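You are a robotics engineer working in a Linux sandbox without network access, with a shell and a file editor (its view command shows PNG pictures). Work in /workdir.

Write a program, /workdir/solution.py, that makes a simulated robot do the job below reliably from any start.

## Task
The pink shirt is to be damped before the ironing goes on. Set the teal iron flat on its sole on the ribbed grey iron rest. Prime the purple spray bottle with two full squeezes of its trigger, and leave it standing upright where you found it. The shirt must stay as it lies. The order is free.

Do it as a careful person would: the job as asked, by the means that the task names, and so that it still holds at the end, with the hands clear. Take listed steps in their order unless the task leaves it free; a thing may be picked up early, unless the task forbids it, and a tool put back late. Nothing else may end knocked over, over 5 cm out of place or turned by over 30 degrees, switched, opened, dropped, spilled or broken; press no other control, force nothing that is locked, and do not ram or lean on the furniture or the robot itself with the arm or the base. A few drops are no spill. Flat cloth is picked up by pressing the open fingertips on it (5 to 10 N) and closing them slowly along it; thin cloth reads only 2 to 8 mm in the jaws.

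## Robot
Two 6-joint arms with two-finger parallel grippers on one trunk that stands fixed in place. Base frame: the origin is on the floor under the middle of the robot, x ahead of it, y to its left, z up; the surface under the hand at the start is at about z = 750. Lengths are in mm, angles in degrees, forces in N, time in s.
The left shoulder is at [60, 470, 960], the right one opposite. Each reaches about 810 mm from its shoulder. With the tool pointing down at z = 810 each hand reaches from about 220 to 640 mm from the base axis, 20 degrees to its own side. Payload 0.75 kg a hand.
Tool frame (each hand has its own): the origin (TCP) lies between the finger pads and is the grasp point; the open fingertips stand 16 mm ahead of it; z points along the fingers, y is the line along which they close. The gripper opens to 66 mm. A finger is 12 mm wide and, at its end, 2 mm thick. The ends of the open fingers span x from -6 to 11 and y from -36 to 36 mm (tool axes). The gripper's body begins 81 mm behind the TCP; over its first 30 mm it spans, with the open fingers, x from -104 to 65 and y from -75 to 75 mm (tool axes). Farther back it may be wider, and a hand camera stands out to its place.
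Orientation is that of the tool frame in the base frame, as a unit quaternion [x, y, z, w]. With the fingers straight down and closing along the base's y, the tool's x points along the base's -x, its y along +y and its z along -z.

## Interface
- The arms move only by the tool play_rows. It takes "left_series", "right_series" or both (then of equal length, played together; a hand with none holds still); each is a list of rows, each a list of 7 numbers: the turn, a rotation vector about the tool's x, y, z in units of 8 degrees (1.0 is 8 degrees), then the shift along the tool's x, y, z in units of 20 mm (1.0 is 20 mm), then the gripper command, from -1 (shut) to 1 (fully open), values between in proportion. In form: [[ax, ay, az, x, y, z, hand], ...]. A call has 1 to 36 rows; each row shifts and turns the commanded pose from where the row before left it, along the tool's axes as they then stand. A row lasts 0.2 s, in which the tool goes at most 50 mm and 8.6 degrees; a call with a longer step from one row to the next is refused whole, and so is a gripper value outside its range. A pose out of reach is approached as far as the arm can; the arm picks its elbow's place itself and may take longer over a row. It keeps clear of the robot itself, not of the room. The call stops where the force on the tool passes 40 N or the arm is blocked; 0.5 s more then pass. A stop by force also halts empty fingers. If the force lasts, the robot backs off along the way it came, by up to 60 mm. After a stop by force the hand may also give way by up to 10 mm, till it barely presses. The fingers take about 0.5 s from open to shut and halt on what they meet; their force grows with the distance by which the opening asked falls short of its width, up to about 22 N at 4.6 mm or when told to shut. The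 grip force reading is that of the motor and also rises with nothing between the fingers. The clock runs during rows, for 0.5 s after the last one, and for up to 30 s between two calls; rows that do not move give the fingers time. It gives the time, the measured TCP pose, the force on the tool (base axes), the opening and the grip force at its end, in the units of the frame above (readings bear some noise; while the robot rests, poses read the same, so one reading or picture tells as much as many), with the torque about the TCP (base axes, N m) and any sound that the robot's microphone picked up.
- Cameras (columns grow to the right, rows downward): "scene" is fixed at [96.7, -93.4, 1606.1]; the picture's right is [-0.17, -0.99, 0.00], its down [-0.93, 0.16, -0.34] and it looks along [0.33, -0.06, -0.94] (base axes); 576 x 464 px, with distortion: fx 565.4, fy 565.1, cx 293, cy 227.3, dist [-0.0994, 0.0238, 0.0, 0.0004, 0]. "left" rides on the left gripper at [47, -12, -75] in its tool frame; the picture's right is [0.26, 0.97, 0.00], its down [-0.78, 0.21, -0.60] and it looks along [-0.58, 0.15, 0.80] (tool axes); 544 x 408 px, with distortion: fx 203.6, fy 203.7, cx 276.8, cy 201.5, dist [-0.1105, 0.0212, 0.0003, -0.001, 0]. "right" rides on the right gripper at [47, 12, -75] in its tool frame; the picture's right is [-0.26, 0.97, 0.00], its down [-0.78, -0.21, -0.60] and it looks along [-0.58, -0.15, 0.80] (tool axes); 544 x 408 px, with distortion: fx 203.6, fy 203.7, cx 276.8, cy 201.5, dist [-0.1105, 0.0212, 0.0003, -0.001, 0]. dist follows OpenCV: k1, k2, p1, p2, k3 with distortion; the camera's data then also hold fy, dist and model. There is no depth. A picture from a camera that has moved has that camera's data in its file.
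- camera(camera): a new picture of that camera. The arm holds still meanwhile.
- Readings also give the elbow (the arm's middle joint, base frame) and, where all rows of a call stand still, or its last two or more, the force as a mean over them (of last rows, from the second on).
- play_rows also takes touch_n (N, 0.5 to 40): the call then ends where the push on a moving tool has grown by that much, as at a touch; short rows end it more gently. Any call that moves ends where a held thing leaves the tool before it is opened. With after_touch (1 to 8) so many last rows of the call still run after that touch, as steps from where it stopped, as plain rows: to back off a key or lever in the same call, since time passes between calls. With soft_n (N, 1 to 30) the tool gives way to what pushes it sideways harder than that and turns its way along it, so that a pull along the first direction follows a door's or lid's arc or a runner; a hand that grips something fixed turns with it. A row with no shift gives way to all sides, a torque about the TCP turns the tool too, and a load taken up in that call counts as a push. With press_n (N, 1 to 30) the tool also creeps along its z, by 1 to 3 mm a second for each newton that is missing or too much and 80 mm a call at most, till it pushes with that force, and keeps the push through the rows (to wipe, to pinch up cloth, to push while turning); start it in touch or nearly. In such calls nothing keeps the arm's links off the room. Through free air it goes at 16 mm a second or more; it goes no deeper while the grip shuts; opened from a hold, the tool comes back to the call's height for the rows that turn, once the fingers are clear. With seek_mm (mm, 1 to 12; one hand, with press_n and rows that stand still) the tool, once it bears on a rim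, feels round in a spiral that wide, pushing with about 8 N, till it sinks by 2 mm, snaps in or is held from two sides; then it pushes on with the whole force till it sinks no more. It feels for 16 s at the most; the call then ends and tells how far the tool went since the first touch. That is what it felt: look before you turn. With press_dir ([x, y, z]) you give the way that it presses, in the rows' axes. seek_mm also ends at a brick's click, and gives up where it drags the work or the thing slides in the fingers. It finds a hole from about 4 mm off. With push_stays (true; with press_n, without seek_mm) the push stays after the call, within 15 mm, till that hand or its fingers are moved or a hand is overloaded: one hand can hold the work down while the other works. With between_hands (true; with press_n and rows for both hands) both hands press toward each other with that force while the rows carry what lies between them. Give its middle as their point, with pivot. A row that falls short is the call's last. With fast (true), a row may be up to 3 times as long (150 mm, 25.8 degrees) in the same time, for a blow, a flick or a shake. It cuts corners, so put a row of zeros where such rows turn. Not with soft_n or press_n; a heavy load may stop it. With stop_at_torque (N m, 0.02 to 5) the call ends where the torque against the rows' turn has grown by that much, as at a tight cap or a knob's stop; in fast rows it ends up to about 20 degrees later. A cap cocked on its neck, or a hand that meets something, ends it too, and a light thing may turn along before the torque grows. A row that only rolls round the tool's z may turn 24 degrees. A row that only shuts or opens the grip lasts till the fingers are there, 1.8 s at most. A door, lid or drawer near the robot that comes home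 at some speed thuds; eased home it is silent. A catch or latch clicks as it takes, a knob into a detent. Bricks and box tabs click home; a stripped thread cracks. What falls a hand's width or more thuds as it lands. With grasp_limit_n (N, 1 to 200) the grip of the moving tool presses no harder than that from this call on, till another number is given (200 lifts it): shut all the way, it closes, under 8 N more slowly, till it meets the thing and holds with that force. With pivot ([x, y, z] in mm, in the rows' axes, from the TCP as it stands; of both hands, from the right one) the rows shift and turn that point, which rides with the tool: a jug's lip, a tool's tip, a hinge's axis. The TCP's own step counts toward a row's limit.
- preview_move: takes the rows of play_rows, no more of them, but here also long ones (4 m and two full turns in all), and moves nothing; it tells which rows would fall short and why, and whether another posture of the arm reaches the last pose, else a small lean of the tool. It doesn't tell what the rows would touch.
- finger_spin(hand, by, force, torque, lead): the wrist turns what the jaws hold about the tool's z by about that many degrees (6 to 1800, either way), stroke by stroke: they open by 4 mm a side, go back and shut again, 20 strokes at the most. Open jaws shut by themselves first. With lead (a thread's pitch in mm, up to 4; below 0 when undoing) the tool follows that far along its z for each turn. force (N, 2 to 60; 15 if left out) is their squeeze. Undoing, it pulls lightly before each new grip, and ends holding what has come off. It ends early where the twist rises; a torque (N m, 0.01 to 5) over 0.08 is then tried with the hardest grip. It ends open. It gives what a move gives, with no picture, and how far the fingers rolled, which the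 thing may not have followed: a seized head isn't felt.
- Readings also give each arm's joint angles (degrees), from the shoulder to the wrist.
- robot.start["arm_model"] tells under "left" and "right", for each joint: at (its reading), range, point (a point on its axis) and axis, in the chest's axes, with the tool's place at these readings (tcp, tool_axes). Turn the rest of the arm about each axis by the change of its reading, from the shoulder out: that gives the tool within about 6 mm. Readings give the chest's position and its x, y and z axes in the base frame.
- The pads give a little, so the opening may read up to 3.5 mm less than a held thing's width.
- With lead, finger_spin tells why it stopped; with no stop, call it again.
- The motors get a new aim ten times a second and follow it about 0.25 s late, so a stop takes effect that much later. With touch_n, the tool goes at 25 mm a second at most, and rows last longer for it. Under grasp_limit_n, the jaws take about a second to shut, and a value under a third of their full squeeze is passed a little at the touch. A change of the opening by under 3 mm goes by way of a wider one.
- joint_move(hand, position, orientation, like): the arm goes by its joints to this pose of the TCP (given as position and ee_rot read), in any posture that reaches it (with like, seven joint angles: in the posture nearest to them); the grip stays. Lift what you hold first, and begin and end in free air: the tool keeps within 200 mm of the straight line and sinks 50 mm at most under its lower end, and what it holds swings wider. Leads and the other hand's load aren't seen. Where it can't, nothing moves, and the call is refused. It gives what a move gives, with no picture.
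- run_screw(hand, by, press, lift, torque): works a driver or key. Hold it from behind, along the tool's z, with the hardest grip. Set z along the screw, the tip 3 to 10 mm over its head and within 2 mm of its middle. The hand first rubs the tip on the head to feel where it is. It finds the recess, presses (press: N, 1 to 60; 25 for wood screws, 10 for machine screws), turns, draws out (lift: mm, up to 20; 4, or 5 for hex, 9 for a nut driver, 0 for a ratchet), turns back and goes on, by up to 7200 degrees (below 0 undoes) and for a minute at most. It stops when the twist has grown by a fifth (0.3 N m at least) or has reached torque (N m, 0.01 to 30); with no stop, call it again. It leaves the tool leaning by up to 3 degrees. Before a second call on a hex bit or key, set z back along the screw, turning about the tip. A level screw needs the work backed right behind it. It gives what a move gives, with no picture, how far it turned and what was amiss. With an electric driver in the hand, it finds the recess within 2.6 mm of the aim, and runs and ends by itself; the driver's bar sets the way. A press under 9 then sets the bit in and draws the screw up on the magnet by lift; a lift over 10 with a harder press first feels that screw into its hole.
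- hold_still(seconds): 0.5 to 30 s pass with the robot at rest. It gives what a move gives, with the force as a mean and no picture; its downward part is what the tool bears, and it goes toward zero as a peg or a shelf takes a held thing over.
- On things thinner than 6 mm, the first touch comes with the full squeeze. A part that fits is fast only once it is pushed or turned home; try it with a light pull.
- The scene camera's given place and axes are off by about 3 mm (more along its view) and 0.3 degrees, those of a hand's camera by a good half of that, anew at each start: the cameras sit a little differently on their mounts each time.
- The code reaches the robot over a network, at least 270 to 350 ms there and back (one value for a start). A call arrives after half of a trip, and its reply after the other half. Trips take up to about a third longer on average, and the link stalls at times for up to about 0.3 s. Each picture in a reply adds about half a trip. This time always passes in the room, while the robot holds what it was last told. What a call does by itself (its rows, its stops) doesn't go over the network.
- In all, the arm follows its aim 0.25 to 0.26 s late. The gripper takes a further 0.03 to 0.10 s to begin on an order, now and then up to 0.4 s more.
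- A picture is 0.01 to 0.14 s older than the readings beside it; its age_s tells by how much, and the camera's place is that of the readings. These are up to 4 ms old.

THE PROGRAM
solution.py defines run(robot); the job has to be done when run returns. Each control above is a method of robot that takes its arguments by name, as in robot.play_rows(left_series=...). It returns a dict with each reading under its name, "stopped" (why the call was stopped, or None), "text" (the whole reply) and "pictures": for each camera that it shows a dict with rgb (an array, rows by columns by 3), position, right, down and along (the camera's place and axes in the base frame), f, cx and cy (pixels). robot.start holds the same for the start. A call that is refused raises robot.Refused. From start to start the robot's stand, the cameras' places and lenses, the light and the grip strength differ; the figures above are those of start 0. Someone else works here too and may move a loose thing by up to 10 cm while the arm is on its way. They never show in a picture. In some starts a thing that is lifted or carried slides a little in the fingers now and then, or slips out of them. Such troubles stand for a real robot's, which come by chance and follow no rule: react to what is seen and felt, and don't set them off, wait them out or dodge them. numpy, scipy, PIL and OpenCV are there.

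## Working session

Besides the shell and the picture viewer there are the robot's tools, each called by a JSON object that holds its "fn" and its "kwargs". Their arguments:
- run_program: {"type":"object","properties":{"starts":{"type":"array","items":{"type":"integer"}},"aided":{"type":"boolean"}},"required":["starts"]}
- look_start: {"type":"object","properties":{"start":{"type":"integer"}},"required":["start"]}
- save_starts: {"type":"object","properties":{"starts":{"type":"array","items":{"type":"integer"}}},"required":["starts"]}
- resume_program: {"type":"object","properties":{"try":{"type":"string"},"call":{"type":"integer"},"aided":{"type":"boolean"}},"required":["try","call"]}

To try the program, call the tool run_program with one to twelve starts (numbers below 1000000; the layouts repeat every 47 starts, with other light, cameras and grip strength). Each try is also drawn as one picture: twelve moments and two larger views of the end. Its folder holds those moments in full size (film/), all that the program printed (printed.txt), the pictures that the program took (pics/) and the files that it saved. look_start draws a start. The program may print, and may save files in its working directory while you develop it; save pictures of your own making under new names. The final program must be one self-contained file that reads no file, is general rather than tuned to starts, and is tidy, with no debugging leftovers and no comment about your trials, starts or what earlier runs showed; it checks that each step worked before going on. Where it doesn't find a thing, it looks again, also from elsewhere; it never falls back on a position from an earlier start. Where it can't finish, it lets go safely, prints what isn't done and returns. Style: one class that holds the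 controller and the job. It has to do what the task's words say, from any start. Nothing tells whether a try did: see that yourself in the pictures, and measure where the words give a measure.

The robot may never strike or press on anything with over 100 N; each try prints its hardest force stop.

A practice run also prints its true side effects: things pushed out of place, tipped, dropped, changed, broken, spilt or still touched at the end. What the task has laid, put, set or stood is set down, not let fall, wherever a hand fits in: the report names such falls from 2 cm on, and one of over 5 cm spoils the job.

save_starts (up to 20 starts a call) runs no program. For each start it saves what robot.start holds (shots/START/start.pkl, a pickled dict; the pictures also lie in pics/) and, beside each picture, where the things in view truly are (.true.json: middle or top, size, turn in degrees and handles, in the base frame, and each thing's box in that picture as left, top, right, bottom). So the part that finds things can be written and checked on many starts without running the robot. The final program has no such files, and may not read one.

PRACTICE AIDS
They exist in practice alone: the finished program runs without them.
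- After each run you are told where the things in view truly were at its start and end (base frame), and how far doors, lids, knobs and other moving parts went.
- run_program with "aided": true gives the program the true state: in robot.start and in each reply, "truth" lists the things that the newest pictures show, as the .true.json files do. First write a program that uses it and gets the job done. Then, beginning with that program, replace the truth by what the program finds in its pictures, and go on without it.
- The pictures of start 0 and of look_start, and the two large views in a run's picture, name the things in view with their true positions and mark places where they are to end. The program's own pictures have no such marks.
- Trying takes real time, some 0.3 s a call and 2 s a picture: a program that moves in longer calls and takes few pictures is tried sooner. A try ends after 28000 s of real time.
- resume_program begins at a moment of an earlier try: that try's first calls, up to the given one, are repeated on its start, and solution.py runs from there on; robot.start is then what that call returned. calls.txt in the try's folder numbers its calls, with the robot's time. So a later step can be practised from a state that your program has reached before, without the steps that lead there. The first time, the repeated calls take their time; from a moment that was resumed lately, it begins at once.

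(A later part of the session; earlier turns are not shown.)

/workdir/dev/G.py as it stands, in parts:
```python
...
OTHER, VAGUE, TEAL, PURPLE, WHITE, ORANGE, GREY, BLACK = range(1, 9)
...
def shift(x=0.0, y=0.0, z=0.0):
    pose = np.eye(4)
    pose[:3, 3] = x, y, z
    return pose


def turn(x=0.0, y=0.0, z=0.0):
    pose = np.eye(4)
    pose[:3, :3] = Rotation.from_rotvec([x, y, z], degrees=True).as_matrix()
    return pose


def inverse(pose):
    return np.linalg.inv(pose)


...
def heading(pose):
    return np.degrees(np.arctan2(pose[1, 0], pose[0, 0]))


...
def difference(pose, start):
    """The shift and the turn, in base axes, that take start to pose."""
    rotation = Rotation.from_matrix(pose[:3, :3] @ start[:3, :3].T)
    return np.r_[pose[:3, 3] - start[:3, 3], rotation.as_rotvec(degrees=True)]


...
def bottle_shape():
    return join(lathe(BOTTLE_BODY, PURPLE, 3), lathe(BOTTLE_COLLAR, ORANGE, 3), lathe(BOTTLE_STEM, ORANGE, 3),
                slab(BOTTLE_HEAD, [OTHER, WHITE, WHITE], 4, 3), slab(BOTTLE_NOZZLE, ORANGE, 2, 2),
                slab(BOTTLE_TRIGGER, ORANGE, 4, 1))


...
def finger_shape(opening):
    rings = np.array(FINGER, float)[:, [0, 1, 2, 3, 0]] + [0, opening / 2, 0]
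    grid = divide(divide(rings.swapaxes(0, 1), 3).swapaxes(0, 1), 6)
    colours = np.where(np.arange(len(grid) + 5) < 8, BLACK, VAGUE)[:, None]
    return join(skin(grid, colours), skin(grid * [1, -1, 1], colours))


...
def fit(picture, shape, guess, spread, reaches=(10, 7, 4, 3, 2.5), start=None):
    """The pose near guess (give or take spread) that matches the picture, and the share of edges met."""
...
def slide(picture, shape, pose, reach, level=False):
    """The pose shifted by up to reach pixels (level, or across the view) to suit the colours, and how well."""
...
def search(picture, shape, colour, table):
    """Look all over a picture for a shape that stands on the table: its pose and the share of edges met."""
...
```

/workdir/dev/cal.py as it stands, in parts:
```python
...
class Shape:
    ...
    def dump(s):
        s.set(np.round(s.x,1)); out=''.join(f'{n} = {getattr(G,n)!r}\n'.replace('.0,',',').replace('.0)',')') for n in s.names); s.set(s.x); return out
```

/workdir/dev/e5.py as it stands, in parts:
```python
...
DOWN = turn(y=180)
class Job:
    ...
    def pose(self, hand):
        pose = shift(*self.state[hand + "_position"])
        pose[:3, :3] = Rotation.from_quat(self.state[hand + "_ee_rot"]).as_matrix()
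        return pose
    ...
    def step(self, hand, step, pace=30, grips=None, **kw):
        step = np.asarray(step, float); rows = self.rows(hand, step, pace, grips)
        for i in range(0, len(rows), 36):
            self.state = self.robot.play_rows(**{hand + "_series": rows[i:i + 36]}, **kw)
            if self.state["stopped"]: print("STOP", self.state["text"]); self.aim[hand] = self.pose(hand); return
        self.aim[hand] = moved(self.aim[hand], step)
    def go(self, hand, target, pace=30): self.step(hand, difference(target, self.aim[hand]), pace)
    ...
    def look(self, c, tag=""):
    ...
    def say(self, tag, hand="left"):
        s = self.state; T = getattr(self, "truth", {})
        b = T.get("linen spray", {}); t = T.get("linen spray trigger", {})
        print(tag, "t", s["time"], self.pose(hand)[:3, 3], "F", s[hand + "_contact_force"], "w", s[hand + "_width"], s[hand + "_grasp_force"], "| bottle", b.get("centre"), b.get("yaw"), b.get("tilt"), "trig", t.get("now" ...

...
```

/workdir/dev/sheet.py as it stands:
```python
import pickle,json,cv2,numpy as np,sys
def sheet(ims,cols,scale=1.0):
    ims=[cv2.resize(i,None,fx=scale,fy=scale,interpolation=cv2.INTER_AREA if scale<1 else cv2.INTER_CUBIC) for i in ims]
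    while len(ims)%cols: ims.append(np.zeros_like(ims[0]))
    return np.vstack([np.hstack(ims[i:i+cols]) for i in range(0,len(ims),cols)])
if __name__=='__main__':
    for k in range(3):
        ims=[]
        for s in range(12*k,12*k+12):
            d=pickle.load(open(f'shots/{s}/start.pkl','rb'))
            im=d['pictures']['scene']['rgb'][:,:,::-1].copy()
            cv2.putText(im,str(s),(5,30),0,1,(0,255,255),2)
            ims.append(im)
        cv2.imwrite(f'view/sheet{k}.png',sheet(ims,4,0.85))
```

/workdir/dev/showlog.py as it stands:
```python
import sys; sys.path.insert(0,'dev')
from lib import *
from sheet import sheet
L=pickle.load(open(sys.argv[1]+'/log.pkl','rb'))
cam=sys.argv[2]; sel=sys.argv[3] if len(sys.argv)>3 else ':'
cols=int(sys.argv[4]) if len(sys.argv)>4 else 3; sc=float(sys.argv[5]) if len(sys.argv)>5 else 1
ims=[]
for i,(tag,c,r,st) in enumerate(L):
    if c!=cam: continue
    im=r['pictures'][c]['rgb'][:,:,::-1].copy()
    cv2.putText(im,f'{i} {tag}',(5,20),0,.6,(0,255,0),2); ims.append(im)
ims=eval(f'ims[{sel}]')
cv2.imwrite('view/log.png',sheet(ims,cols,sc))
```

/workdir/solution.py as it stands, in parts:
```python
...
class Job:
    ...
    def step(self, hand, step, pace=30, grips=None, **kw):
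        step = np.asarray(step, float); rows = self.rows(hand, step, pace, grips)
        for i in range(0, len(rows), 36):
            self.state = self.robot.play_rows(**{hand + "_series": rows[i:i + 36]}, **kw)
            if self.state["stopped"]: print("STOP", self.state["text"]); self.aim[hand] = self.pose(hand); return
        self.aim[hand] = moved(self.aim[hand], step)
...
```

```bash
cd /workdir; grep -v '^\(left\|right\|chest\|time\)' runs/007_start6/printed.txt | head -70; python dev/showlog.py runs/007_start6 left 0:15 5 0.7
```

```text
[447.7   0.3 750. ] 89.81761252324225 0.9029126213592233
finger offset [ 0.2 -2.  -1.2] 0.5875
gap 130 change [ 9.7 11.9 -7.3 -4.6  3.   2.7] 0.53 0.99 tool in bottle [ -5.7 140.1   3.5  -3.5  -4.8  -2.3]
 t 11.0 [313.9  17.9 907.9] F [-2.0, 15.5, 6.6] w 65.8 0.1 | bottle [450.0, 8.0, 862.0] -90.0 0 trig -0.0 []
   settle 0 [ 70.6   8.2 -10.5  -4.9   3.6   2.3] lag [ 0.7 -1.6 -6.  -0.2  0.6 -0.3] [83.2, 45.3, 0.0, 92.7, -95.3, 86.0, 138.0]
   settle 1 [-0.3  0.3  0.4  0.3 -0.   0.3] lag [ 0.4 -1.4 -5.6  0.1  0.5 -0.1] [74.5, 46.6, 0.0, 89.1, -97.5, 78.4, 141.0]
gap 70 change [-1.3 -0.8  2.9 -0.3 -0.4 -0.1] 0.59 0.96 tool in bottle [ 0.5 67.1 -4.9  0.5  0.1 -0.1]
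 t 14.7 [384.8  25.8 897. ] F [-5.2, 15.5, 4.4] w 65.8 0.1 | bottle [450.0, 8.0, 862.0] -90.0 0 trig -0.0 []
   settle 0 [33.4  1.   1.  -0.  -0.5  0.1] lag [ 0.4 -1.4 -5.6  0.1  0.5 -0.1] [74.5, 46.6, 0.0, 89.1, -97.5, 78.4, 141.0]
   settle 1 [ 0.9  0.1  0.1  0.3 -0.6 -0.2] lag [ 1.3 -1.3 -5.5  0.4 -0.1 -0.3] [70.7, 47.8, 0.0, 86.1, -99.5, 75.6, 139.8]
gap 35 change [ 0.6 -1.1  1.9 -0.1 -0.9 -0.1] 0.55 0.89 tool in bottle [ 0.8 35.6 -3.4  1.5  0.3  0.4]
 t 17.3 [417.3  26.7 897.9] F [-7.2, 15.8, 6.4] w 65.8 0.0 | bottle [450.0, 8.0, 862.0] -90.0 0 trig -0.0 []
   settle 0 [ 1.6 -0.9  1.4  0.2 -1.5 -0.3] lag [ 1.3 -1.3 -5.5  0.4 -0.1 -0.3] [70.7, 47.8, 0.0, 86.1, -99.5, 75.6, 139.8]
   settle 1 [-0.2  1.9  1.  -0.3  0.1  0.3] lag [ 1.1  0.6 -4.5  0.1 -0.  -0. ] [70.6, 48.7, 0.0, 85.5, -101.2, 76.2, 140.0]
   settle 2 [-1.   1.7 -0.   0.   0.3  0.3] lag [ 0.1  2.3 -4.5  0.1  0.3  0.3] [70.5, 48.7, 0.0, 85.5, -101.4, 76.3, 140.4]
   settle 3 [-0.9  0.1  1.   0.1  0.2 -0.1] lag [-0.8  2.4 -3.5  0.2  0.5  0.1] [70.5, 48.7, 0.0, 85.5, -101.1, 76.5, 140.5]
gap 35 change [ 1.9  0.4  1.5 -0.4 -0.5  0.1] 0.55 0.9 tool in bottle [-0.3 35.  -4.4  0.3 -0.2  0.1]
 t 21.1 [419.8  25.7 898.3] F [2.9, -3.5, 0.9] w 65.8 0.1 | bottle [450.0, 8.0, 862.0] -90.0 0 trig -0.0 []
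   settle 0 [36.   1.8  1.3 -0.3 -0.3 -0. ] lag [-0.8  2.4 -3.5  0.2  0.5  0.1] [70.5, 48.7, 0.0, 85.5, -101.1, 76.5, 140.5]
   settle 1 [ 3.2 -2.2 -2.4 -0.  -0.5 -0.2] lag [ 2.5  0.1 -5.9  0.2  0.  -0.1] [66.7, 49.5, 0.0, 82.8, -103.1, 73.5, 139.1]
   settle 2 [-0.9 -0.6 -0.2  0.1 -0.1  0.1] lag [ 1.6 -0.5 -6.1  0.3 -0.  -0.1] [66.3, 50.2, 0.0, 82.1, -103.9, 73.3, 139.6]
gap 0 change [-2.4 -1.8 -0.5  0.1  0.2  0.2] 0.39 0.82 tool in bottle [ 2.2 -4.4 -1.2 -0.1  0.3 -0.3]
 t 24.9 [456.7  28.1 899.8] F [-7.8, 15.0, 6.2] w 65.8 0.1 | bottle [450.0, 8.0, 862.0] -90.0 0 trig -0.0 []
   settle 0 [-3.3 -2.4 -0.7  0.3  0.1  0.2] lag [ 1.6 -0.5 -6.1  0.3 -0.  -0.1] [66.3, 50.2, 0.0, 82.1, -103.9, 73.3, 139.6]
   settle 1 [-2.8 -0.2  0.   0.1  0.   0.2] lag [-1.3 -0.7 -6.1  0.4  0.   0.2] [66.5, 50.6, 0.0, 81.4, -103.6, 73.3, 139.0]
   settle 2 [-0.3  0.6  0.2  0.2  0.2 -0. ] lag [-1.6 -0.2 -5.9  0.6  0.2  0.2] [66.8, 50.7, 0.0, 81.2, -103.3, 73.8, 139.0]
gap 0 change [ 0.5  0.5 -0.1 -0.1 -0.3 -0.1] 0.43 0.84 tool in bottle [-0.6 -0.6 -2.8 -0.   0.   0.3]
 t 27.5 [453.7  25.1 898.9] F [-5.0, 15.9, 5.8] w 65.8 0.0 | bottle [450.0, 8.0, 862.0] -90.0 0 trig -0.0 []
w62 t 29.5 [453.6  25.6 898.6] F [-4.1, 12.8, 5.9] w 62.1 0.1 | bottle [450.0, 8.0, 862.0] -90.0 0 trig -0.0 []
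w58 t 31.2 [453.5  25.7 898.3] F [-4.5, 12.0, 4.3] w 58.1 0.0 | bottle [450.0, 8.0, 862.0] -90.0 0 trig -0.0 []
w54 t 33.1 [453.4  25.6 898.1] F [-3.1, 11.8, 3.8] w 54.4 5.2 | bottle [450.0, 9.0, 862.0] -90.0 0 trig 3.0 []
STOP time: 34.8
stopped in row 2 (left hand): the held thing left the tool; the commanded pose is now the measured one
w50 t 34.8 [453.5  25.7 897.9] F [0.1, -0.6, -0.1] w 54.4 3.3 | bottle [449.0, 12.0, 863.0] -90.0 2 trig 7.5 []
STOP time: 37.3
heard: click
stopped in row 2 (left hand): the held thing left the tool; the commanded pose is now the measured one
w46 t 37.3 [453.3  25.6 898.1] F [0.1, 0.7, 0.5] w 50.0 4.5 | bottle [449.0, 17.0, 865.0] -90.0 5 trig 10.8 ['heard: click']
w42 t 39.2 [453.2  25.6 897.9] F [2.5, -7.6, -1.9] w 41.8 0.8 | bottle [448.0, 32.0, 862.0] -92.0 0 trig -0.0 []
w38 t 40.9 [453.4  25.8 898. ] F [-3.9, 9.3, 2.6] w 37.9 0.5 | bottle [448.0, 30.0, 863.0] -92.0 1 trig -0.0 []
w0 t 42.7 [454.1  26.4 898.2] F [-0.8, 3.0, 1.2] w 24.7 28.8 | bottle [448.0, 26.0, 864.0] -92.0 3 trig -0.0 []
open t 45.9 [454.2  25.9 898.4] F [-1.5, 6.9, 1.6] w 66.0 0.0 | bottle [448.0, 32.0, 862.0] -92.0 0 trig -0.0 []
w62 t 47.6 [454.1  25.8 898.8] F [-1.6, 6.8, 2.5] w 61.9 0.1 | bottle [448.0, 32.0, 862.0] -92.0 0 trig -0.0 []
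w58 t 49.3 [454.1  26.  898.5] F [-2.2, 5.4, 0.7] w 57.7 0.0 | bottle [448.0, 32.0, 862.0] -92.0 0 trig -0.0 []
w54 t 51.0 [454.1  25.2 898.7] F [-0.4, 0.3, -0.7] w 54.0 0.0 | bottle [448.0, 32.0, 862.0] -92.0 0 trig -0.0 []
w50 t 52.7 [454.   25.6 898.2] F [0.4, -1.8, -1.6] w 50.1 0.0 | bottle [448.0, 32.0, 862.0] -92.0 0 trig -0.0 []
w46 t 54.4 [453.9  24.9 898.8] F [1.6, -6.3, -1.0] w 46.0 0.1 | bottle [448.0, 32.0, 862.0] -92.0 0 trig -0.0 []
w42 t 56.1 [453.8  25.3 898.3] F [1.3, -2.1, -1.7] w 41.8 0.0 | bottle [448.0, 32.0, 862.0] -92.0 0 trig -0.0 []
w38 t 57.9 [453.8  26.2 897.9] F [0.2, -1.2, 0.0] w 38.2 0.9 | bottle [448.0, 31.0, 863.0] -92.0 0 trig -0.0 []
w0 t 59.8 [454.1  26.5 897.7] F [2.4, -6.7, 0.2] w 24.5 29.6 | bottle [448.0, 25.0, 863.0] -92.0 2 trig -0.0 []
open t 62.9 [453.4  25.3 898.1] F [3.0, -8.1, -0.8] w 65.4 0.0 | bottle [448.0, 29.0, 863.0] -92.0 1 trig -0.0 []
end t 66.5 [354.8  20.9 889.8] F [3.1, -16.8, -10.4] w 65.5 0.0 | bottle [448.0, 28.0, 862.0] -92.0 0 trig -0.0 []
```

View /workdir/view/log.png

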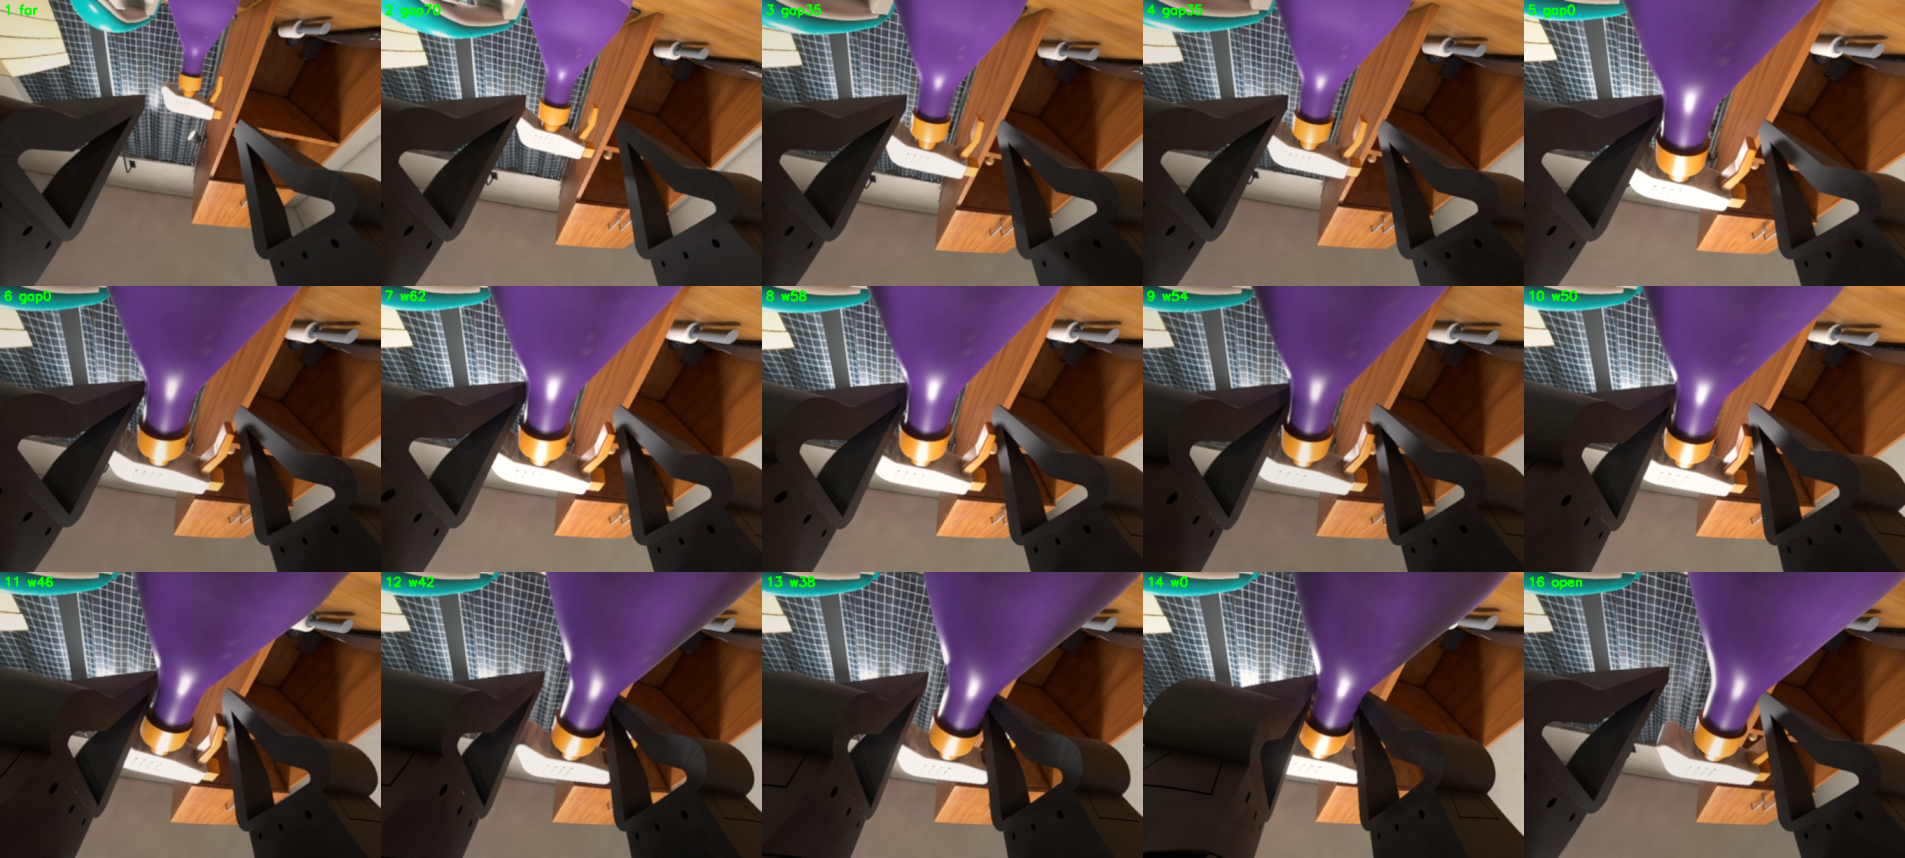

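```bash
cd /workdir; sed -n '1,/^def run/p' dev/e5.py | head -n -1 > dev/jb.py; cat >> dev/jb.py <<'E'
B = bottle_shape(); S = (B[0] - [0, 0, 160], B[1])
def G_(x, y, z):
    g = shift(x, y, z); g[:3, :3] = np.array([[0, 0, -1], [1, 0, 0], [0, -1, 0]]).T; return g
def seeb(j, bottle, tag, off):
    p = j.look("left", tag); guess = bottle @ shift(z=160)
    st, sc = slide(p, S, guess, 40); pose, share = fit(p, S, guess, [15, 15, 15, 3, 3, 4], start=st)
    bottle = pose @ shift(z=-160); rel = inverse(bottle) @ p["tool"] @ off
    print(tag, "change", difference(pose, guess), round(sc, 2), round(share, 2), "tool in bottle", difference(rel, G_(0, 0, 0)))
    return bottle
def qsettle(j, target, tol=1.0, pace=6):
    for i in range(10):
        e = difference(target, j.pose("left"))
        if np.abs(e[:3]).max() < tol and np.abs(e[3:]).max() < 2 * tol: break
        j.step("left", e, pace)
E
cat > dev/e6.py <<'E'
def run(robot):
    j = Job(robot)
    j.go("left", shift(300, 380, 1080) @ DOWN); j.go("right", shift(300, -400, 1080) @ DOWN)
    p = j.look("scene", "survey"); bottle, share = search(p, B, PURPLE, 750)
    j.go("left", shift(z=70) @ bottle @ G_(15, 170, 150))
    j.go("left", bottle @ G_(15, 130, 150))
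    p = j.look("left", "far")
    fing, share = fit(dict(p, fingers=0 * p["fingers"]), finger_shape(j.state["left_width"]), p["tool"], [1.5, 1.5, 2, .1, .1, .1]); off = inverse(p["tool"]) @ fing
    print("finger offset", off[:3, 3], share); io = inverse(off)
    bottle = seeb(j, bottle, "far", off)
    qsettle(j, bottle @ G_(15, 70, 150) @ io, 3); bottle = seeb(j, bottle, "70", off)
    for depth, z in ((-5, 166), (-12, 163), (0, 160), (2, 168)):
        print("=====", depth, z)
        qsettle(j, bottle @ G_(15, 35, 150) @ io); bottle = seeb(j, bottle, "35", off)
        qsettle(j, bottle @ G_(15, depth, 150) @ io); bottle = seeb(j, bottle, "in", off); j.say("in")
        qsettle(j, bottle @ G_(16, depth, 152) @ io)
        qsettle(j, bottle @ G_(16, depth, z) @ io, pace=3); seeb(j, bottle, "up", off); j.say("up")
        for k in range(2):
            j.step("left", np.zeros(6), grips=[-1]); seeb(j, bottle, "shut", off); j.say("shut")
            j.step("left", np.zeros(6), grips=[1]); seeb(j, bottle, "open", off); j.say("open")
        qsettle(j, bottle @ G_(16, depth, 150) @ io, 2, pace=3); bottle = seeb(j, bottle, "down", off); j.say("down")
    j.step("left", np.r_[-j.aim["left"][:3, 2] * 100, 0, 0, 0], 10); j.look("scene", "end"); j.say("end")
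    pickle.dump(j.log, open("log.pkl", "wb"))
E
cat dev/G.py dev/jb.py dev/e6.py > solution.py
```

```text
(no output)
```

{"fn": "run_program", "kwargs": {"starts": [6], "aided": true}}

```text
start 6: the program ran to its end; ended at 187 s after 152 calls; force stops 1, the hardest at 40 N; side effects: sprayer was pushed out of place; sprayer trigger is still touched; sprayer is still touched; picture: runs/008_start6/film.png
truly, at the start (base frame, mm): iron middle [460.0, -107.0, 817.0], turned 179.0 degrees; silicone iron rest middle [360.0, -230.0, 755.0], turned -90.0 degrees; linen spray trigger middle [450.0, 39.0, 930.0], turned to -0.0 degrees (shut 0.0, open 20.0); linen spray middle [450.0, 8.0, 862.0], turned -90.0 degrees; heat dial middle [475.0, -107.0, 817.0], turned to 0.0 degrees (shut 0.0, open 270.0); cord guard middle [602.0, -110.0, 842.0], turned to -10.0 degrees (shut -10.0, open 100.0); iron plug middle [310.0, -520.0, 755.0], turned 0.0 degrees; socket switch middle [382.0, -513.0, 752.0], turned to 12.0 degrees (shut -12.0, open 12.0)
truly, at the end (base frame, mm): iron middle [461.0, -109.0, 816.0], turned 179.0 degrees; silicone iron rest middle [360.0, -230.0, 755.0], turned -90.0 degrees; linen spray trigger middle [327.0, -53.0, 930.0], turned to -0.0 degrees (shut 0.0, open 20.0); linen spray middle [361.0, -54.0, 864.0], turned -47.0 degrees; heat dial middle [476.0, -109.0, 817.0], turned to 0.0 degrees (shut 0.0, open 270.0); cord guard middle [603.0, -111.0, 842.0], turned to -10.0 degrees (shut -10.0, open 100.0); iron plug middle [310.0, -520.0, 755.0], turned 0.0 degrees; socket switch middle [382.0, -513.0, 752.0], turned to 12.0 degrees (shut -12.0, open 12.0)
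truly, parts that move: linen spray trigger turns from 0 (shut) to 20 (open) degrees: -0 at the start, -0 to 20 on the way, -0 at the end; heat dial turns from 0 (shut) to 270 (open) degrees: 0 at the start, 0 to 0 on the way, 0 at the end; cord guard turns from -10 (shut) to 100 (open) degrees: -10 at the start, -10 to -10 on the way, -10 at the end; socket switch turns from -12 (shut) to 12 (open) degrees: 12 at the start, 12 to 12 on the way, 12 at the end
] w 65.9 0.2 | bottle [428.0, -20.0, 868.0] -33.0 10 trig -0.0 []
STOP time: 149.7
left_position: [431.4, -1.9, 939.6]
left_ee_rot: [-0.115, 0.684, 0.04, 0.719]
left_contact_force: [-0.2, 0.1, 0.8]
left_moment: [-0.02, -0.07, -0.13]
left_width: 66.0
left_grasp_force: 0.1
left_joint angles: [71.1, 56.3, 0.0, 62.6, -94.8, 85.6, 125.5]
left_elbow: [153.4, 202.2, 1075.2]
right_position: [298.3, -400.7, 1079.7]
right_ee_rot: [0.0, 1.0, 0.004, 0.0]
right_contact_force: [-0.2, 0.6, -0.3]
right_moment: [0.0, -0.03, -0.01]
right_width: 65.9
right_grasp_force: 0.0
right_joint angles: [15.8, -21.0, 0.0, 107.5, 0.5, 93.3, 15.8]
right_elbow: [11.0, -483.6, 1262.5]
left joints allow a turn about the tool's z of: [300.0, -50.0]
chest position: [0.0, 0.1, 960.0]
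chest axes: [[1.0, 0.0, 0.0], [0.0, 1.0, 0.0], [0.0, 0.0, 1.0]]
stops so far: 1, the hardest at 40 N
stopped in row 2 (left hand): the force on the tool passed its limit at 40 N (the readings are from after the stop); the commanded pose is now the measured one
up change [  2.6 -15.7  -0.7   0.4   0.6  -0.8] 0.08 0.06 tool in bottle [ 32.2   0.4 163.7  -0.5   0.2   0.8]
up t 169.9 [429.6   3.5 940.4] F [4.0, -10.7, 11.0] w 66.0 0.0 | bottle [436.0, -28.0, 869.0] -33.0 15 trig -0.0 []
shut change [ 2.9  5.1 -6.8  0.7 -0.5 -0.2] 0.1 0.09 tool in bottle [ 13.8   5.2 163.    1.2  -2.    0.5]
shut t 171.9 [428.8   5.2 934.9] F [-1.3, 1.1, 11.9] w 13.8 29.4 | bottle [436.0, -20.0, 867.0] -24.0 10 trig 2.5 []
open change [  7.  -13.3 -13.   -0.1  -0.2  -1.1] 0.1 0.08 tool in bottle [ 35.7   5.7 157.3   1.7  -3.7   1.9]
open t 173.9 [428.3   7.3 921. ] F [0.7, -1.8, 2.5] w 65.5 0.0 | bottle [437.0, -36.0, 869.0] -29.0 12 trig -0.0 []
shut change [  9.5 -13.8  -6.4  -0.   -0.4   1. ] 0.12 0.22 tool in bottle [ 38.4   7.3 148.6   2.3  -4.1   0. ]
shut t 175.9 [428.    8.  918.6] F [-3.4, 7.7, 5.0] w 11.8 28.9 | bottle [433.0, -21.0, 865.0] -33.0 5 trig -0.0 []
open change [ 10.6 -11.5  -9.7  -0.7  -0.1  -0. ] 0.11 0.07 tool in bottle [ 36.6   9.1 150.7   1.8  -4.5   0.8]
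open t 177.8 [428.4   8.1 917.3] F [-1.0, 0.3, 2.8] w 65.8 0.1 | bottle [435.0, -37.0, 868.0] -38.0 13 trig -0.0 []
down change [  6.6 -16.5 -17.1   0.5   1.9   0.4] 0.09 0.04 tool in bottle [ 31.1   2.7 163.5  -1.8   0.8  -0.4]
down t 182.8 [431.1   0.7 924.2] F [1.9, -2.9, -1.9] w 65.8 0.0 | bottle [439.0, -40.0, 869.0] -49.0 17 trig -0.0 []
end t 186.4 [335.  -20.7 921.9] F [-2.3, 20.3, 0.9] w 65.8 0.0 | bottle [361.0, -54.0, 864.0] -47.0 21 trig -0.0 []
```

```bash
cd /workdir; grep -v '^\(left\|right\|chest\|time\)' runs/008_start6/printed.txt | head -90; python dev/showlog.py runs/008_start6 left 4:19 5 0.7
```

```text
finger offset [ 0.2 -2.  -1.1] 0.5408805031446541
far change [10.  12.  -7.  -4.7  2.7  2.3] 0.52 0.96 tool in bottle [  8.4 140.1 154.5  -3.2  -4.5  -2.2]
70 change [-1.2 -0.6  2.9 -0.2 -0.3  0. ] 0.58 0.92 tool in bottle [ 15.6  66.8 144.6   0.5  -0.2   0.1]
===== -5 166
35 change [ 0.9 -0.9  2.  -0.3 -0.9  0.1] 0.53 0.85 tool in bottle [ 15.5  35.5 146.2   1.1  -0.1  -0.1]
in change [-1.3 -1.6  0.2  0.1 -0.6 -0.2] 0.38 0.83 tool in bottle [ 17.2  -7.4 148.2   0.8   0.3   0.6]
in t 20.8 [462.5  27.9 897.2] F [-8.5, 16.6, 6.9] w 65.8 0.1 | bottle [450.0, 8.0, 862.0] -90.0 0 trig -0.0 []
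up change [-0.  -1.4  0.3 -0.3  0.3  0.1] 0.46 0.91 tool in bottle [ 16.4  -5.  163.5  -0.2  -0.2  -0.5]
up t 29.9 [460.7  27.  912.4] F [5.2, -15.5, -9.2] w 65.8 0.1 | bottle [450.0, 8.0, 862.0] -90.0 0 trig -0.0 []
shut change [-1.9  6.  -1.   1.2  1.2  0.9] 0.3 0.85 tool in bottle [  9.2  -6.6 164.2  -1.    1.4  -1.4]
shut t 32.2 [460.6  27.3 912.7] F [4.1, -8.8, -2.9] w 48.9 29.4 | bottle [450.0, 17.0, 864.0] -90.0 2 trig 20.0 ['heard: click']
open change [-1.5  1.6  0.3 -0.5  0.6  5.2] 0.36 0.83 tool in bottle [ 13.9  -8.2 163.8  -0.1  -0.6  -5.4]
open t 34.0 [461.1  28.  913.2] F [4.8, -9.7, -8.6] w 65.8 0.0 | bottle [448.0, 11.0, 862.0] -85.0 0 trig -0.0 []
shut change [-3.3  6.2 -0.8  0.2  1.6  7.2] 0.33 0.77 tool in bottle [  8.9  -9.5 164.8  -0.9   0.4  -7.3]
shut t 36.3 [460.8  28.2 913.3] F [0.3, -0.5, -0.7] w 48.9 28.7 | bottle [447.0, 16.0, 863.0] -83.0 1 trig 20.0 ['heard: click']
open change [-6.6  3.9 -3.  -0.3  1.6  2.8] 0.28 0.5 tool in bottle [ 11.9 -12.3 167.7  -1.3  -0.6  -2.9]
open t 38.1 [461.   29.1 913.6] F [0.9, -1.2, -6.8] w 66.0 0.1 | bottle [445.0, 14.0, 862.0] -79.0 0 trig -0.0 []
down change [-6.6 -0.7 -2.3  0.5  0.1  3.6] 0.32 0.5 tool in bottle [ 14.4 -13.4 150.3  -0.    0.7  -3.8]
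down t 43.7 [461.6  25.7 897.1] F [-4.1, 12.0, 6.7] w 66.0 0.0 | bottle [444.0, 8.0, 862.0] -78.0 0 trig -0.0 []
===== -12 163
35 change [ 1.5  1.   0.  -0.3  1.8  8. ] 0.44 0.83 tool in bottle [ 18.7  33.  146.6  -1.2  -0.3  -8. ]
in change [-0.1 -1.   1.6  0.3 -1.6  0.1] 0.32 0.88 tool in bottle [ 16.9 -12.3 140.    2.   -0.6  -0.2]
in t 60.5 [458.5  28.6 888.3] F [1.4, -3.9, -6.7] w 66.0 0.1 | bottle [444.0, 8.0, 862.0] -78.0 0 trig -0.0 []
up change [ 0.7 -0.8  1.  -0.9 -0.   0.2] 0.39 0.78 tool in bottle [ 16.1 -12.3 160.1  -0.   -1.    0.1]
up t 65.0 [459.5  28.4 909.2] F [7.8, -18.7, -11.5] w 66.0 0.1 | bottle [444.0, 8.0, 862.0] -78.0 0 trig -0.0 []
shut change [ 1.7  8.9  1.7  0.5 -0.9  0.4] 0.32 0.54 tool in bottle [  8.2  -9.4 158.    1.3   0.4   0.2]
shut t 67.2 [459.3  29.9 908.7] F [7.9, -17.5, -5.7] w 46.9 28.4 | bottle [442.0, 16.0, 863.0] -78.0 1 trig 20.0 ['heard: click']
open change [-2.4 -0.1  1.  -0.8  0.   7.3] 0.31 0.63 tool in bottle [ 14.1 -17.8 160.3   0.7  -1.2  -6.7]
open t 69.0 [459.7  30.6 909.5] F [4.5, -10.1, -10.1] w 65.9 0.0 | bottle [440.0, 9.0, 863.0] -70.0 0 trig -0.0 []
shut change [-6.8  8.8 -0.   2.8  3.5  8.1] 0.26 0.39 tool in bottle [  4.4 -18.9 160.3  -1.8   3.5  -7.8]
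shut t 71.3 [459.4  30.9 909.1] F [7.0, -20.2, -5.7] w 47.5 29.2 | bottle [438.0, 16.0, 863.0] -69.0 1 trig 20.0 ['heard: click']
open change [-7.8  0.2 -2.6 -0.3  0.4  0.6] 0.27 0.38 tool in bottle [ 15.3 -21.4 164.1  -0.1  -0.5   0.1]
open t 73.1 [459.7  31.2 909.6] F [-1.2, 4.6, -8.5] w 65.9 0.1 | bottle [436.0, 9.0, 862.0] -63.0 0 trig -0.0 []
down change [-0.7 -9.9 10.3 -0.3  0.3 -0.2] 0.17 0.29 tool in bottle [ 24.7 -15.9 137.5  -0.4  -0.4   0. ]
down t 80.4 [459.2  26.9 895.4] F [-4.1, 11.7, 7.8] w 66.0 0.1 | bottle [436.0, -1.0, 863.0] -63.0 1 trig -0.0 []
===== 0 160
35 change [-13.7   6.5  12.5  -2.2  -2.4  -1.1] 0.09 0.14 tool in bottle [  6.3  22.6 136.3   1.6  -2.4   1.3]
in change [-15.3   0.1   5.4  -1.   -1.    1.5] 0.16 0.12 tool in bottle [ 12.3 -15.4 142.2   0.7  -1.1  -1.7]
in t 92.2 [433.9  20.7 918.9] F [7.3, -23.8, -16.9] w 65.7 0.1 | bottle [390.0, -10.0, 872.0] -43.0 6 trig -0.0 []
up change [-1.   8.2 -9.1 -0.2 -0.3 -0.7] 0.09 0.07 tool in bottle [  7.2  -0.2 165.9   0.2  -0.5   0.7]
up t 109.2 [418.   23.8 933.4] F [8.1, -20.8, -15.8] w 65.7 0.1 | bottle [378.0, -13.0, 885.0] -41.0 10 trig -0.0 []
shut change [ 1.   0.3 -3.7 -0.3  0.3  0.2] 0.13 0.17 tool in bottle [ 15.2   0.2 162.8  -0.2   0.5  -0.4]
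shut t 111.5 [417.5  23.  934.8] F [2.3, -6.3, -7.0] w 30.4 29.0 | bottle [372.0, -1.0, 884.0] -23.0 7 trig 20.0 ['heard: click']
open change [-12.8  -6.9   3.1   2.    0.1  -2.4] 0.11 0.11 tool in bottle [ 20.4 -13.5 156.4   0.1   2.3   2.4]
open t 113.2 [417.2  23.2 935.7] F [1.5, -5.1, -12.7] w 65.3 0.0 | bottle [393.0, -10.0, 881.0] -36.0 9 trig -0.0 []
shut change [-4.5 -1.9  3.2  0.3 -0.1  0.6] 0.03 0.01 tool in bottle [ 17.   -4.8 157.6   0.3   1.4  -0.5]
shut t 115.2 [416.9  23.3 936.2] F [4.8, -14.9, -8.3] w 24.7 29.0 | bottle [381.0, 5.0, 880.0] 1.0 4 trig -0.0 []
open change [  4.8 -11.2  -1.9   2.4  -1.    1.7] 0.13 0.22 tool in bottle [ 27.4   0.8 164.7   1.8   2.7  -1.4]
open t 117.0 [417.3  23.3 937.3] F [0.3, 3.3, -11.2] w 65.9 0.1 | bottle [399.0, -15.0, 876.0] -4.0 14 trig -0.0 []
down change [-1.  11.6 -4.7  0.6  0.1 -1.1] 0.1 0.09 tool in bottle [  4.2  -0.3 150.8  -0.5   0.6   0.8]
down t 125.9 [419.7  22.3 923.7] F [4.0, -8.5, 1.5] w 66.0 0.1 | bottle [423.0, -10.0, 864.0] -6.0 9 trig -0.0 []
===== 2 168
35 change [  1.5 -14.2  13.8   1.1   0.8   0.7] 0.09 0.04 tool in bottle [ 31.5  32.7 134.9  -0.4   1.2  -0.8]
in change [ 13.1 -17.5  -7.4   1.9  -0.3  -0.3] 0.07 0.02 tool in bottle [ 32.3  10.1 161.5   0.6   2.4   0.4]
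in t 143.7 [417.2  16.7 938.2] F [-6.5, 15.1, 20.3] w 65.9 0.2 | bottle [428.0, -20.0, 868.0] -33.0 10 trig -0.0 []
STOP time: 149.7
stops so far: 1, the hardest at 40 N
stopped in row 2 (left hand): the force on the tool passed its limit at 40 N (the readings are from after the stop); the commanded pose is now the measured one
up change [  2.6 -15.7  -0.7   0.4   0.6  -0.8] 0.08 0.06 tool in bottle [ 32.2   0.4 163.7  -0.5   0.2   0.8]
up t 169.9 [429.6   3.5 940.4] F [4.0, -10.7, 11.0] w 66.0 0.0 | bottle [436.0, -28.0, 869.0] -33.0 15 trig -0.0 []
shut change [ 2.9  5.1 -6.8  0.7 -0.5 -0.2] 0.1 0.09 tool in bottle [ 13.8   5.2 163.    1.2  -2.    0.5]
shut t 171.9 [428.8   5.2 934.9] F [-1.3, 1.1, 11.9] w 13.8 29.4 | bottle [436.0, -20.0, 867.0] -24.0 10 trig 2.5 []
open change [  7.  -13.3 -13.   -0.1  -0.2  -1.1] 0.1 0.08 tool in bottle [ 35.7   5.7 157.3   1.7  -3.7   1.9]
open t 173.9 [428.3   7.3 921. ] F [0.7, -1.8, 2.5] w 65.5 0.0 | bottle [437.0, -36.0, 869.0] -29.0 12 trig -0.0 []
shut change [  9.5 -13.8  -6.4  -0.   -0.4   1. ] 0.12 0.22 tool in bottle [ 38.4   7.3 148.6   2.3  -4.1   0. ]
shut t 175.9 [428.    8.  918.6] F [-3.4, 7.7, 5.0] w 11.8 28.9 | bottle [433.0, -21.0, 865.0] -33.0 5 trig -0.0 []
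open change [ 10.6 -11.5  -9.7  -0.7  -0.1  -0. ] 0.11 0.07 tool in bottle [ 36.6   9.1 150.7   1.8  -4.5   0.8]
open t 177.8 [428.4   8.1 917.3] F [-1.0, 0.3, 2.8] w 65.8 0.1 | bottle [435.0, -37.0, 868.0] -38.0 13 trig -0.0 []
down change [  6.6 -16.5 -17.1   0.5   1.9   0.4] 0.09 0.04 tool in bottle [ 31.1   2.7 163.5  -1.8   0.8  -0.4]
down t 182.8 [431.1   0.7 924.2] F [1.9, -2.9, -1.9] w 65.8 0.0 | bottle [439.0, -40.0, 869.0] -49.0 17 trig -0.0 []
end t 186.4 [335.  -20.7 921.9] F [-2.3, 20.3, 0.9] w 65.8 0.0 | bottle [361.0, -54.0, 864.0] -47.0 21 trig -0.0 []
```

```bash
cd /workdir; python - <<'E'
s=open('dev/jb.py').read()
s=s.replace('''def G_(x, y, z):
    g = shift(x, y, z); g[:3, :3] = np.array([[0, 0, -1], [1, 0, 0], [0, -1, 0]]).T; return g''','''def G_(x, y, z, yaw=0):
    g = np.eye(4); g[:3, :3] = np.array([[0, 0, -1], [1, 0, 0], [0, -1, 0]]).T; return shift(x, 0, z) @ turn(z=yaw) @ shift(y=y) @ g''')
s=s.replace("    bottle = pose @ shift(z=-160); rel","    pose, share = fit(p, S, pose, [15, 15, 15, 3, 3, 6]); j.share = share\n    bottle = pose @ shift(z=-160); rel")
s=s.replace('print("STOP", self.state["text"])','print("STOP", self.state["stopped"])')
open('dev/jb.py','w').write(s)
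E
cat > dev/e6.py <<'E'
def run(robot):
    j = Job(robot)
    try: body(j)
    finally: pickle.dump(j.log, open("log.pkl", "wb"))
def body(j):
    j.go("left", shift(300, 380, 1080) @ DOWN); j.go("right", shift(300, -400, 1080) @ DOWN)
    p = j.look("scene", "survey"); bottle, share = search(p, B, PURPLE, 750); y0 = heading(bottle)
    j.go("left", shift(z=70) @ bottle @ G_(15, 170, 150))
    j.go("left", bottle @ G_(15, 130, 150))
    p = j.look("left", "far")
    fing, share = fit(dict(p, fingers=0 * p["fingers"]), finger_shape(j.state["left_width"]), p["tool"], [1.5, 1.5, 2, .1, .1, .1]); off = inverse(p["tool"]) @ fing
    print("finger offset", off[:3, 3], share); io = inverse(off)
    bottle = seeb(j, bottle, "far", off); yaw = 6
    qsettle(j, bottle @ G_(15, 70, 150, yaw) @ io, 3); bottle = seeb(j, bottle, "70", off)
    qsettle(j, bottle @ G_(15, 35, 150, yaw) @ io); bottle = seeb(j, bottle, "35", off)
    qsettle(j, bottle @ G_(15, -3, 150, yaw) @ io); bottle = seeb(j, bottle, "in", off); j.say("in")
    for yaw, depth, z, mode in ((6, -3, 166, 0), (6, -3, 166, 1), (6, -3, 166, 2), (10, -3, 166, 0), (10, -3, 166, 1), (3, -3, 166, 1), (6, 1, 167, 1), (6, -7, 165, 1)):
        print("=====", yaw, depth, z, mode)
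        for k in range(2):
            qsettle(j, bottle @ G_(16, depth, z, yaw) @ io, pace=3); bottle = seeb(j, bottle, "up", off)
        j.say("up")
        back = np.r_[-bottle[:3, 0] * 8, 0, 0, 0]
        if mode == 0: j.step("left", np.zeros(6), grips=[-1])
        else: j.step("left", back * (mode == 1), grips=[w / 33 - 1 for w in (62, 58.5, 55, 51.5, 48, 44, 38, 30)])
        seeb(j, bottle, "shut", off); j.say("shut")
        if mode == 0: j.step("left", np.zeros(6), grips=[1])
        else: j.step("left", -back * (mode == 1), grips=[w / 33 - 1 for w in (46, 49.5, 53, 56.5, 60, 63, 66, 66)])
        bottle = seeb(j, bottle, "open", off); j.say("open")
        if j.share < .55 or abs(heading(bottle) - y0) > 25: break
    qsettle(j, bottle @ G_(15, depth, 150, yaw) @ io, 2, pace=3); bottle = seeb(j, bottle, "down", off); j.say("down")
    j.step("left", np.r_[-j.aim["left"][:3, 2] * 100, 0, 0, 0], 10); j.look("scene", "end"); j.say("end")
E
cat dev/G.py dev/jb.py dev/e6.py > solution.py
```

```text
(no output)
```

{"fn": "run_program", "kwargs": {"starts": [6], "aided": true}}

```text
start 6: the program ran to its end; ended at 79 s after 57 calls; force stops 0; side effects: none; picture: runs/009_start6/film.png
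truly, at the start (base frame, mm): iron middle [460.0, -107.0, 817.0], turned 179.0 degrees; silicone iron rest middle [360.0, -230.0, 755.0], turned -90.0 degrees; linen spray trigger middle [450.0, 39.0, 930.0], turned to -0.0 degrees (shut 0.0, open 20.0); linen spray middle [450.0, 8.0, 862.0], turned -90.0 degrees; heat dial middle [475.0, -107.0, 817.0], turned to 0.0 degrees (shut 0.0, open 270.0); cord guard middle [602.0, -110.0, 842.0], turned to -10.0 degrees (shut -10.0, open 100.0); iron plug middle [310.0, -520.0, 755.0], turned 0.0 degrees; socket switch middle [382.0, -513.0, 752.0], turned to 12.0 degrees (shut -12.0, open 12.0)
truly, at the end (base frame, mm): iron middle [460.0, -108.0, 817.0], turned 179.0 degrees; silicone iron rest middle [360.0, -230.0, 755.0], turned -90.0 degrees; linen spray trigger middle [459.0, 30.0, 931.0], turned to -0.0 degrees (shut 0.0, open 20.0); linen spray middle [462.0, -1.0, 863.0], turned -87.0 degrees; heat dial middle [476.0, -109.0, 817.0], turned to 0.0 degrees (shut 0.0, open 270.0); cord guard middle [603.0, -111.0, 842.0], turned to -10.0 degrees (shut -10.0, open 100.0); iron plug middle [310.0, -520.0, 755.0], turned 0.0 degrees; socket switch middle [382.0, -513.0, 752.0], turned to 12.0 degrees (shut -12.0, open 12.0); phone middle [765.0, 98.0, 754.0], turned -87.0 degrees
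truly, parts that move: linen spray trigger turns from 0 (shut) to 20 (open) degrees: -0 at the start, -0 to 20 on the way, -0 at the end; heat dial turns from 0 (shut) to 270 (open) degrees: 0 at the start, 0 to 0 on the way, 0 at the end; cord guard turns from -10 (shut) to 100 (open) degrees: -10 at the start, -10 to -10 on the way, -10 at the end; socket switch turns from -12 (shut) to 12 (open) degrees: 12 at the start, 12 to 12 on the way, 12 at the end
 [ 0.2 -2.  -1.1] 0.5723270440251572
far change [ 9.7 12.  -7.1 -4.7  3.   3.1] 0.52 0.96 tool in bottle [ 10.3 139.7 153.9  -3.5  -4.7  -2.5]
70 change [-0.6 -1.3  2.9 -0.4 -1.3 -0.1] 0.52 0.93 tool in bottle [  8.   67.4 147.1   1.   -0.1   5.6]
35 change [-1.  -1.2  0.8 -0.2 -0.3 -0.4] 0.5 0.85 tool in bottle [ 11.3  32.3 148.1   0.2  -0.2   6.4]
in change [ 0.2 -0.6  1.3  0.2 -1.2 -0.5] 0.43 0.88 tool in bottle [ 16.8  -3.5 145.3   1.7  -0.1   6.8]
in t 22.1 [458.3  27.2 894.2] F [-9.9, 17.7, 5.9] w 65.8 0.0 | bottle [450.0, 8.0, 862.0] -90.0 0 trig -0.0 []
===== 6 -3 166 0
up change [-1.  -3.6  2.4 -4.1  2.1  0.3] 0.22 0.87 tool in bottle [ 18.5  -5.5 165.7  -2.6  -3.7   5.2]
up change [-1.  -1.8  0.5 -1.4  3.7  0.4] 0.36 0.81 tool in bottle [ 17.7  -4.9 163.1  -3.4  -1.3   5.2]
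up t 41.0 [458.   24.2 912.3] F [9.6, -22.3, -15.6] w 65.9 0.0 | bottle [443.0, 0.0, 864.0] -89.0 7 trig -0.0 []
shut change [-7.2  9.9 -7.8 -1.6  3.1  0.4] 0.25 0.46 tool in bottle [  6.8 -10.5 171.4  -6.7  -2.3   4.3]
shut t 43.4 [457.8  25.7 913. ] F [-0.7, 0.6, -4.9] w 48.9 28.8 | bottle [441.0, 10.0, 865.0] -90.0 8 trig 20.0 ['heard: click']
open change [ 0.3 -0.4  1.2 -1.1  2.9 -0.1] 0.34 0.76 tool in bottle [ 18.9  -5.1 165.   -6.9  -2.1   4.7]
open t 45.3 [458.4  25.5 914.5] F [6.6, -16.4, -13.3] w 66.0 0.0 | bottle [440.0, -1.0, 865.0] -89.0 10 trig -0.0 []
===== 6 -3 166 1
up change [11.   0.7 -4.7 -2.3  4.6 -7.6] 0.26 0.86 tool in bottle [ 13.9  11.5 169.5  -6.5  -0.3  12.8]
up change [11.9  0.2  0.3  0.3  3.  -0.6] 0.31 0.9 tool in bottle [ 15.5   6.8 160.1  -2.9   0.9   5.8]
up t 63.7 [471.8  22.2 907.8] F [7.4, -18.0, -7.9] w 66.0 0.1 | bottle [460.0, 0.0, 864.0] -96.0 17 trig -0.0 []
shut change [-1.7  6.3  2.   4.3 -4.8  0.2] 0.32 0.83 tool in bottle [  6.7   4.6 160.5   2.6   4.9   5.6]
shut t 66.7 [472.   20.3 911.7] F [-6.8, 16.0, -3.7] w 47.5 28.3 | bottle [467.0, 10.0, 867.0] -98.0 10 trig 20.0 ['heard: click']
open change [-4.4 -0.9 -0.6  1.9 -0.8 -0.4] 0.23 0.36 tool in bottle [ 15.6   4.1 161.7  -2.    2.6   5.3]
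open t 69.8 [470.3  21.8 908.3] F [7.3, -19.1, -7.6] w 66.1 0.7 | bottle [466.0, 3.0, 863.0] -87.0 2 trig -0.0 []
down change [-8.7 -4.7 -2.6  1.1 -3.3 -3.2] 0.18 0.29 tool in bottle [ 19.5 -10.9 154.2   2.6   2.5   9.4]
down t 74.4 [475.8  17.7 894.8] F [-8.9, 17.6, 4.4] w 65.9 0.0 | bottle [465.0, 0.0, 862.0] -86.0 0 trig -0.0 []
end t 78.0 [382.8  17.7 908.7] F [6.3, -18.0, -7.6] w 65.9 0.0 | bottle [464.0, -1.0, 862.0] -87.0 0 trig -0.0 []
```

```bash
cd /workdir; cat runs/009_start6/printed.txt | cut -c1-150 | head -90
```

```text
finger offset [ 0.2 -2.  -1.1] 0.5723270440251572
far change [ 9.7 12.  -7.1 -4.7  3.   3.1] 0.52 0.96 tool in bottle [ 10.3 139.7 153.9  -3.5  -4.7  -2.5]
70 change [-0.6 -1.3  2.9 -0.4 -1.3 -0.1] 0.52 0.93 tool in bottle [  8.   67.4 147.1   1.   -0.1   5.6]
35 change [-1.  -1.2  0.8 -0.2 -0.3 -0.4] 0.5 0.85 tool in bottle [ 11.3  32.3 148.1   0.2  -0.2   6.4]
in change [ 0.2 -0.6  1.3  0.2 -1.2 -0.5] 0.43 0.88 tool in bottle [ 16.8  -3.5 145.3   1.7  -0.1   6.8]
in t 22.1 [458.3  27.2 894.2] F [-9.9, 17.7, 5.9] w 65.8 0.0 | bottle [450.0, 8.0, 862.0] -90.0 0 trig -0.0 []
===== 6 -3 166 0
up change [-1.  -3.6  2.4 -4.1  2.1  0.3] 0.22 0.87 tool in bottle [ 18.5  -5.5 165.7  -2.6  -3.7   5.2]
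up change [-1.  -1.8  0.5 -1.4  3.7  0.4] 0.36 0.81 tool in bottle [ 17.7  -4.9 163.1  -3.4  -1.3   5.2]
up t 41.0 [458.   24.2 912.3] F [9.6, -22.3, -15.6] w 65.9 0.0 | bottle [443.0, 0.0, 864.0] -89.0 7 trig -0.0 []
shut change [-7.2  9.9 -7.8 -1.6  3.1  0.4] 0.25 0.46 tool in bottle [  6.8 -10.5 171.4  -6.7  -2.3   4.3]
shut t 43.4 [457.8  25.7 913. ] F [-0.7, 0.6, -4.9] w 48.9 28.8 | bottle [441.0, 10.0, 865.0] -90.0 8 trig 20.0 ['heard: click']
open change [ 0.3 -0.4  1.2 -1.1  2.9 -0.1] 0.34 0.76 tool in bottle [ 18.9  -5.1 165.   -6.9  -2.1   4.7]
open t 45.3 [458.4  25.5 914.5] F [6.6, -16.4, -13.3] w 66.0 0.0 | bottle [440.0, -1.0, 865.0] -89.0 10 trig -0.0 []
===== 6 -3 166 1
up change [11.   0.7 -4.7 -2.3  4.6 -7.6] 0.26 0.86 tool in bottle [ 13.9  11.5 169.5  -6.5  -0.3  12.8]
up change [11.9  0.2  0.3  0.3  3.  -0.6] 0.31 0.9 tool in bottle [ 15.5   6.8 160.1  -2.9   0.9   5.8]
up t 63.7 [471.8  22.2 907.8] F [7.4, -18.0, -7.9] w 66.0 0.1 | bottle [460.0, 0.0, 864.0] -96.0 17 trig -0.0 []
shut change [-1.7  6.3  2.   4.3 -4.8  0.2] 0.32 0.83 tool in bottle [  6.7   4.6 160.5   2.6   4.9   5.6]
shut t 66.7 [472.   20.3 911.7] F [-6.8, 16.0, -3.7] w 47.5 28.3 | bottle [467.0, 10.0, 867.0] -98.0 10 trig 20.0 ['heard: click']
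open change [-4.4 -0.9 -0.6  1.9 -0.8 -0.4] 0.23 0.36 tool in bottle [ 15.6   4.1 161.7  -2.    2.6   5.3]
open t 69.8 [470.3  21.8 908.3] F [7.3, -19.1, -7.6] w 66.1 0.7 | bottle [466.0, 3.0, 863.0] -87.0 2 trig -0.0 []
down change [-8.7 -4.7 -2.6  1.1 -3.3 -3.2] 0.18 0.29 tool in bottle [ 19.5 -10.9 154.2   2.6   2.5   9.4]
down t 74.4 [475.8  17.7 894.8] F [-8.9, 17.6, 4.4] w 65.9 0.0 | bottle [465.0, 0.0, 862.0] -86.0 0 trig -0.0 []
end t 78.0 [382.8  17.7 908.7] F [6.3, -18.0, -7.6] w 65.9 0.0 | bottle [464.0, -1.0, 862.0] -87.0 0 trig -0.0 []
```

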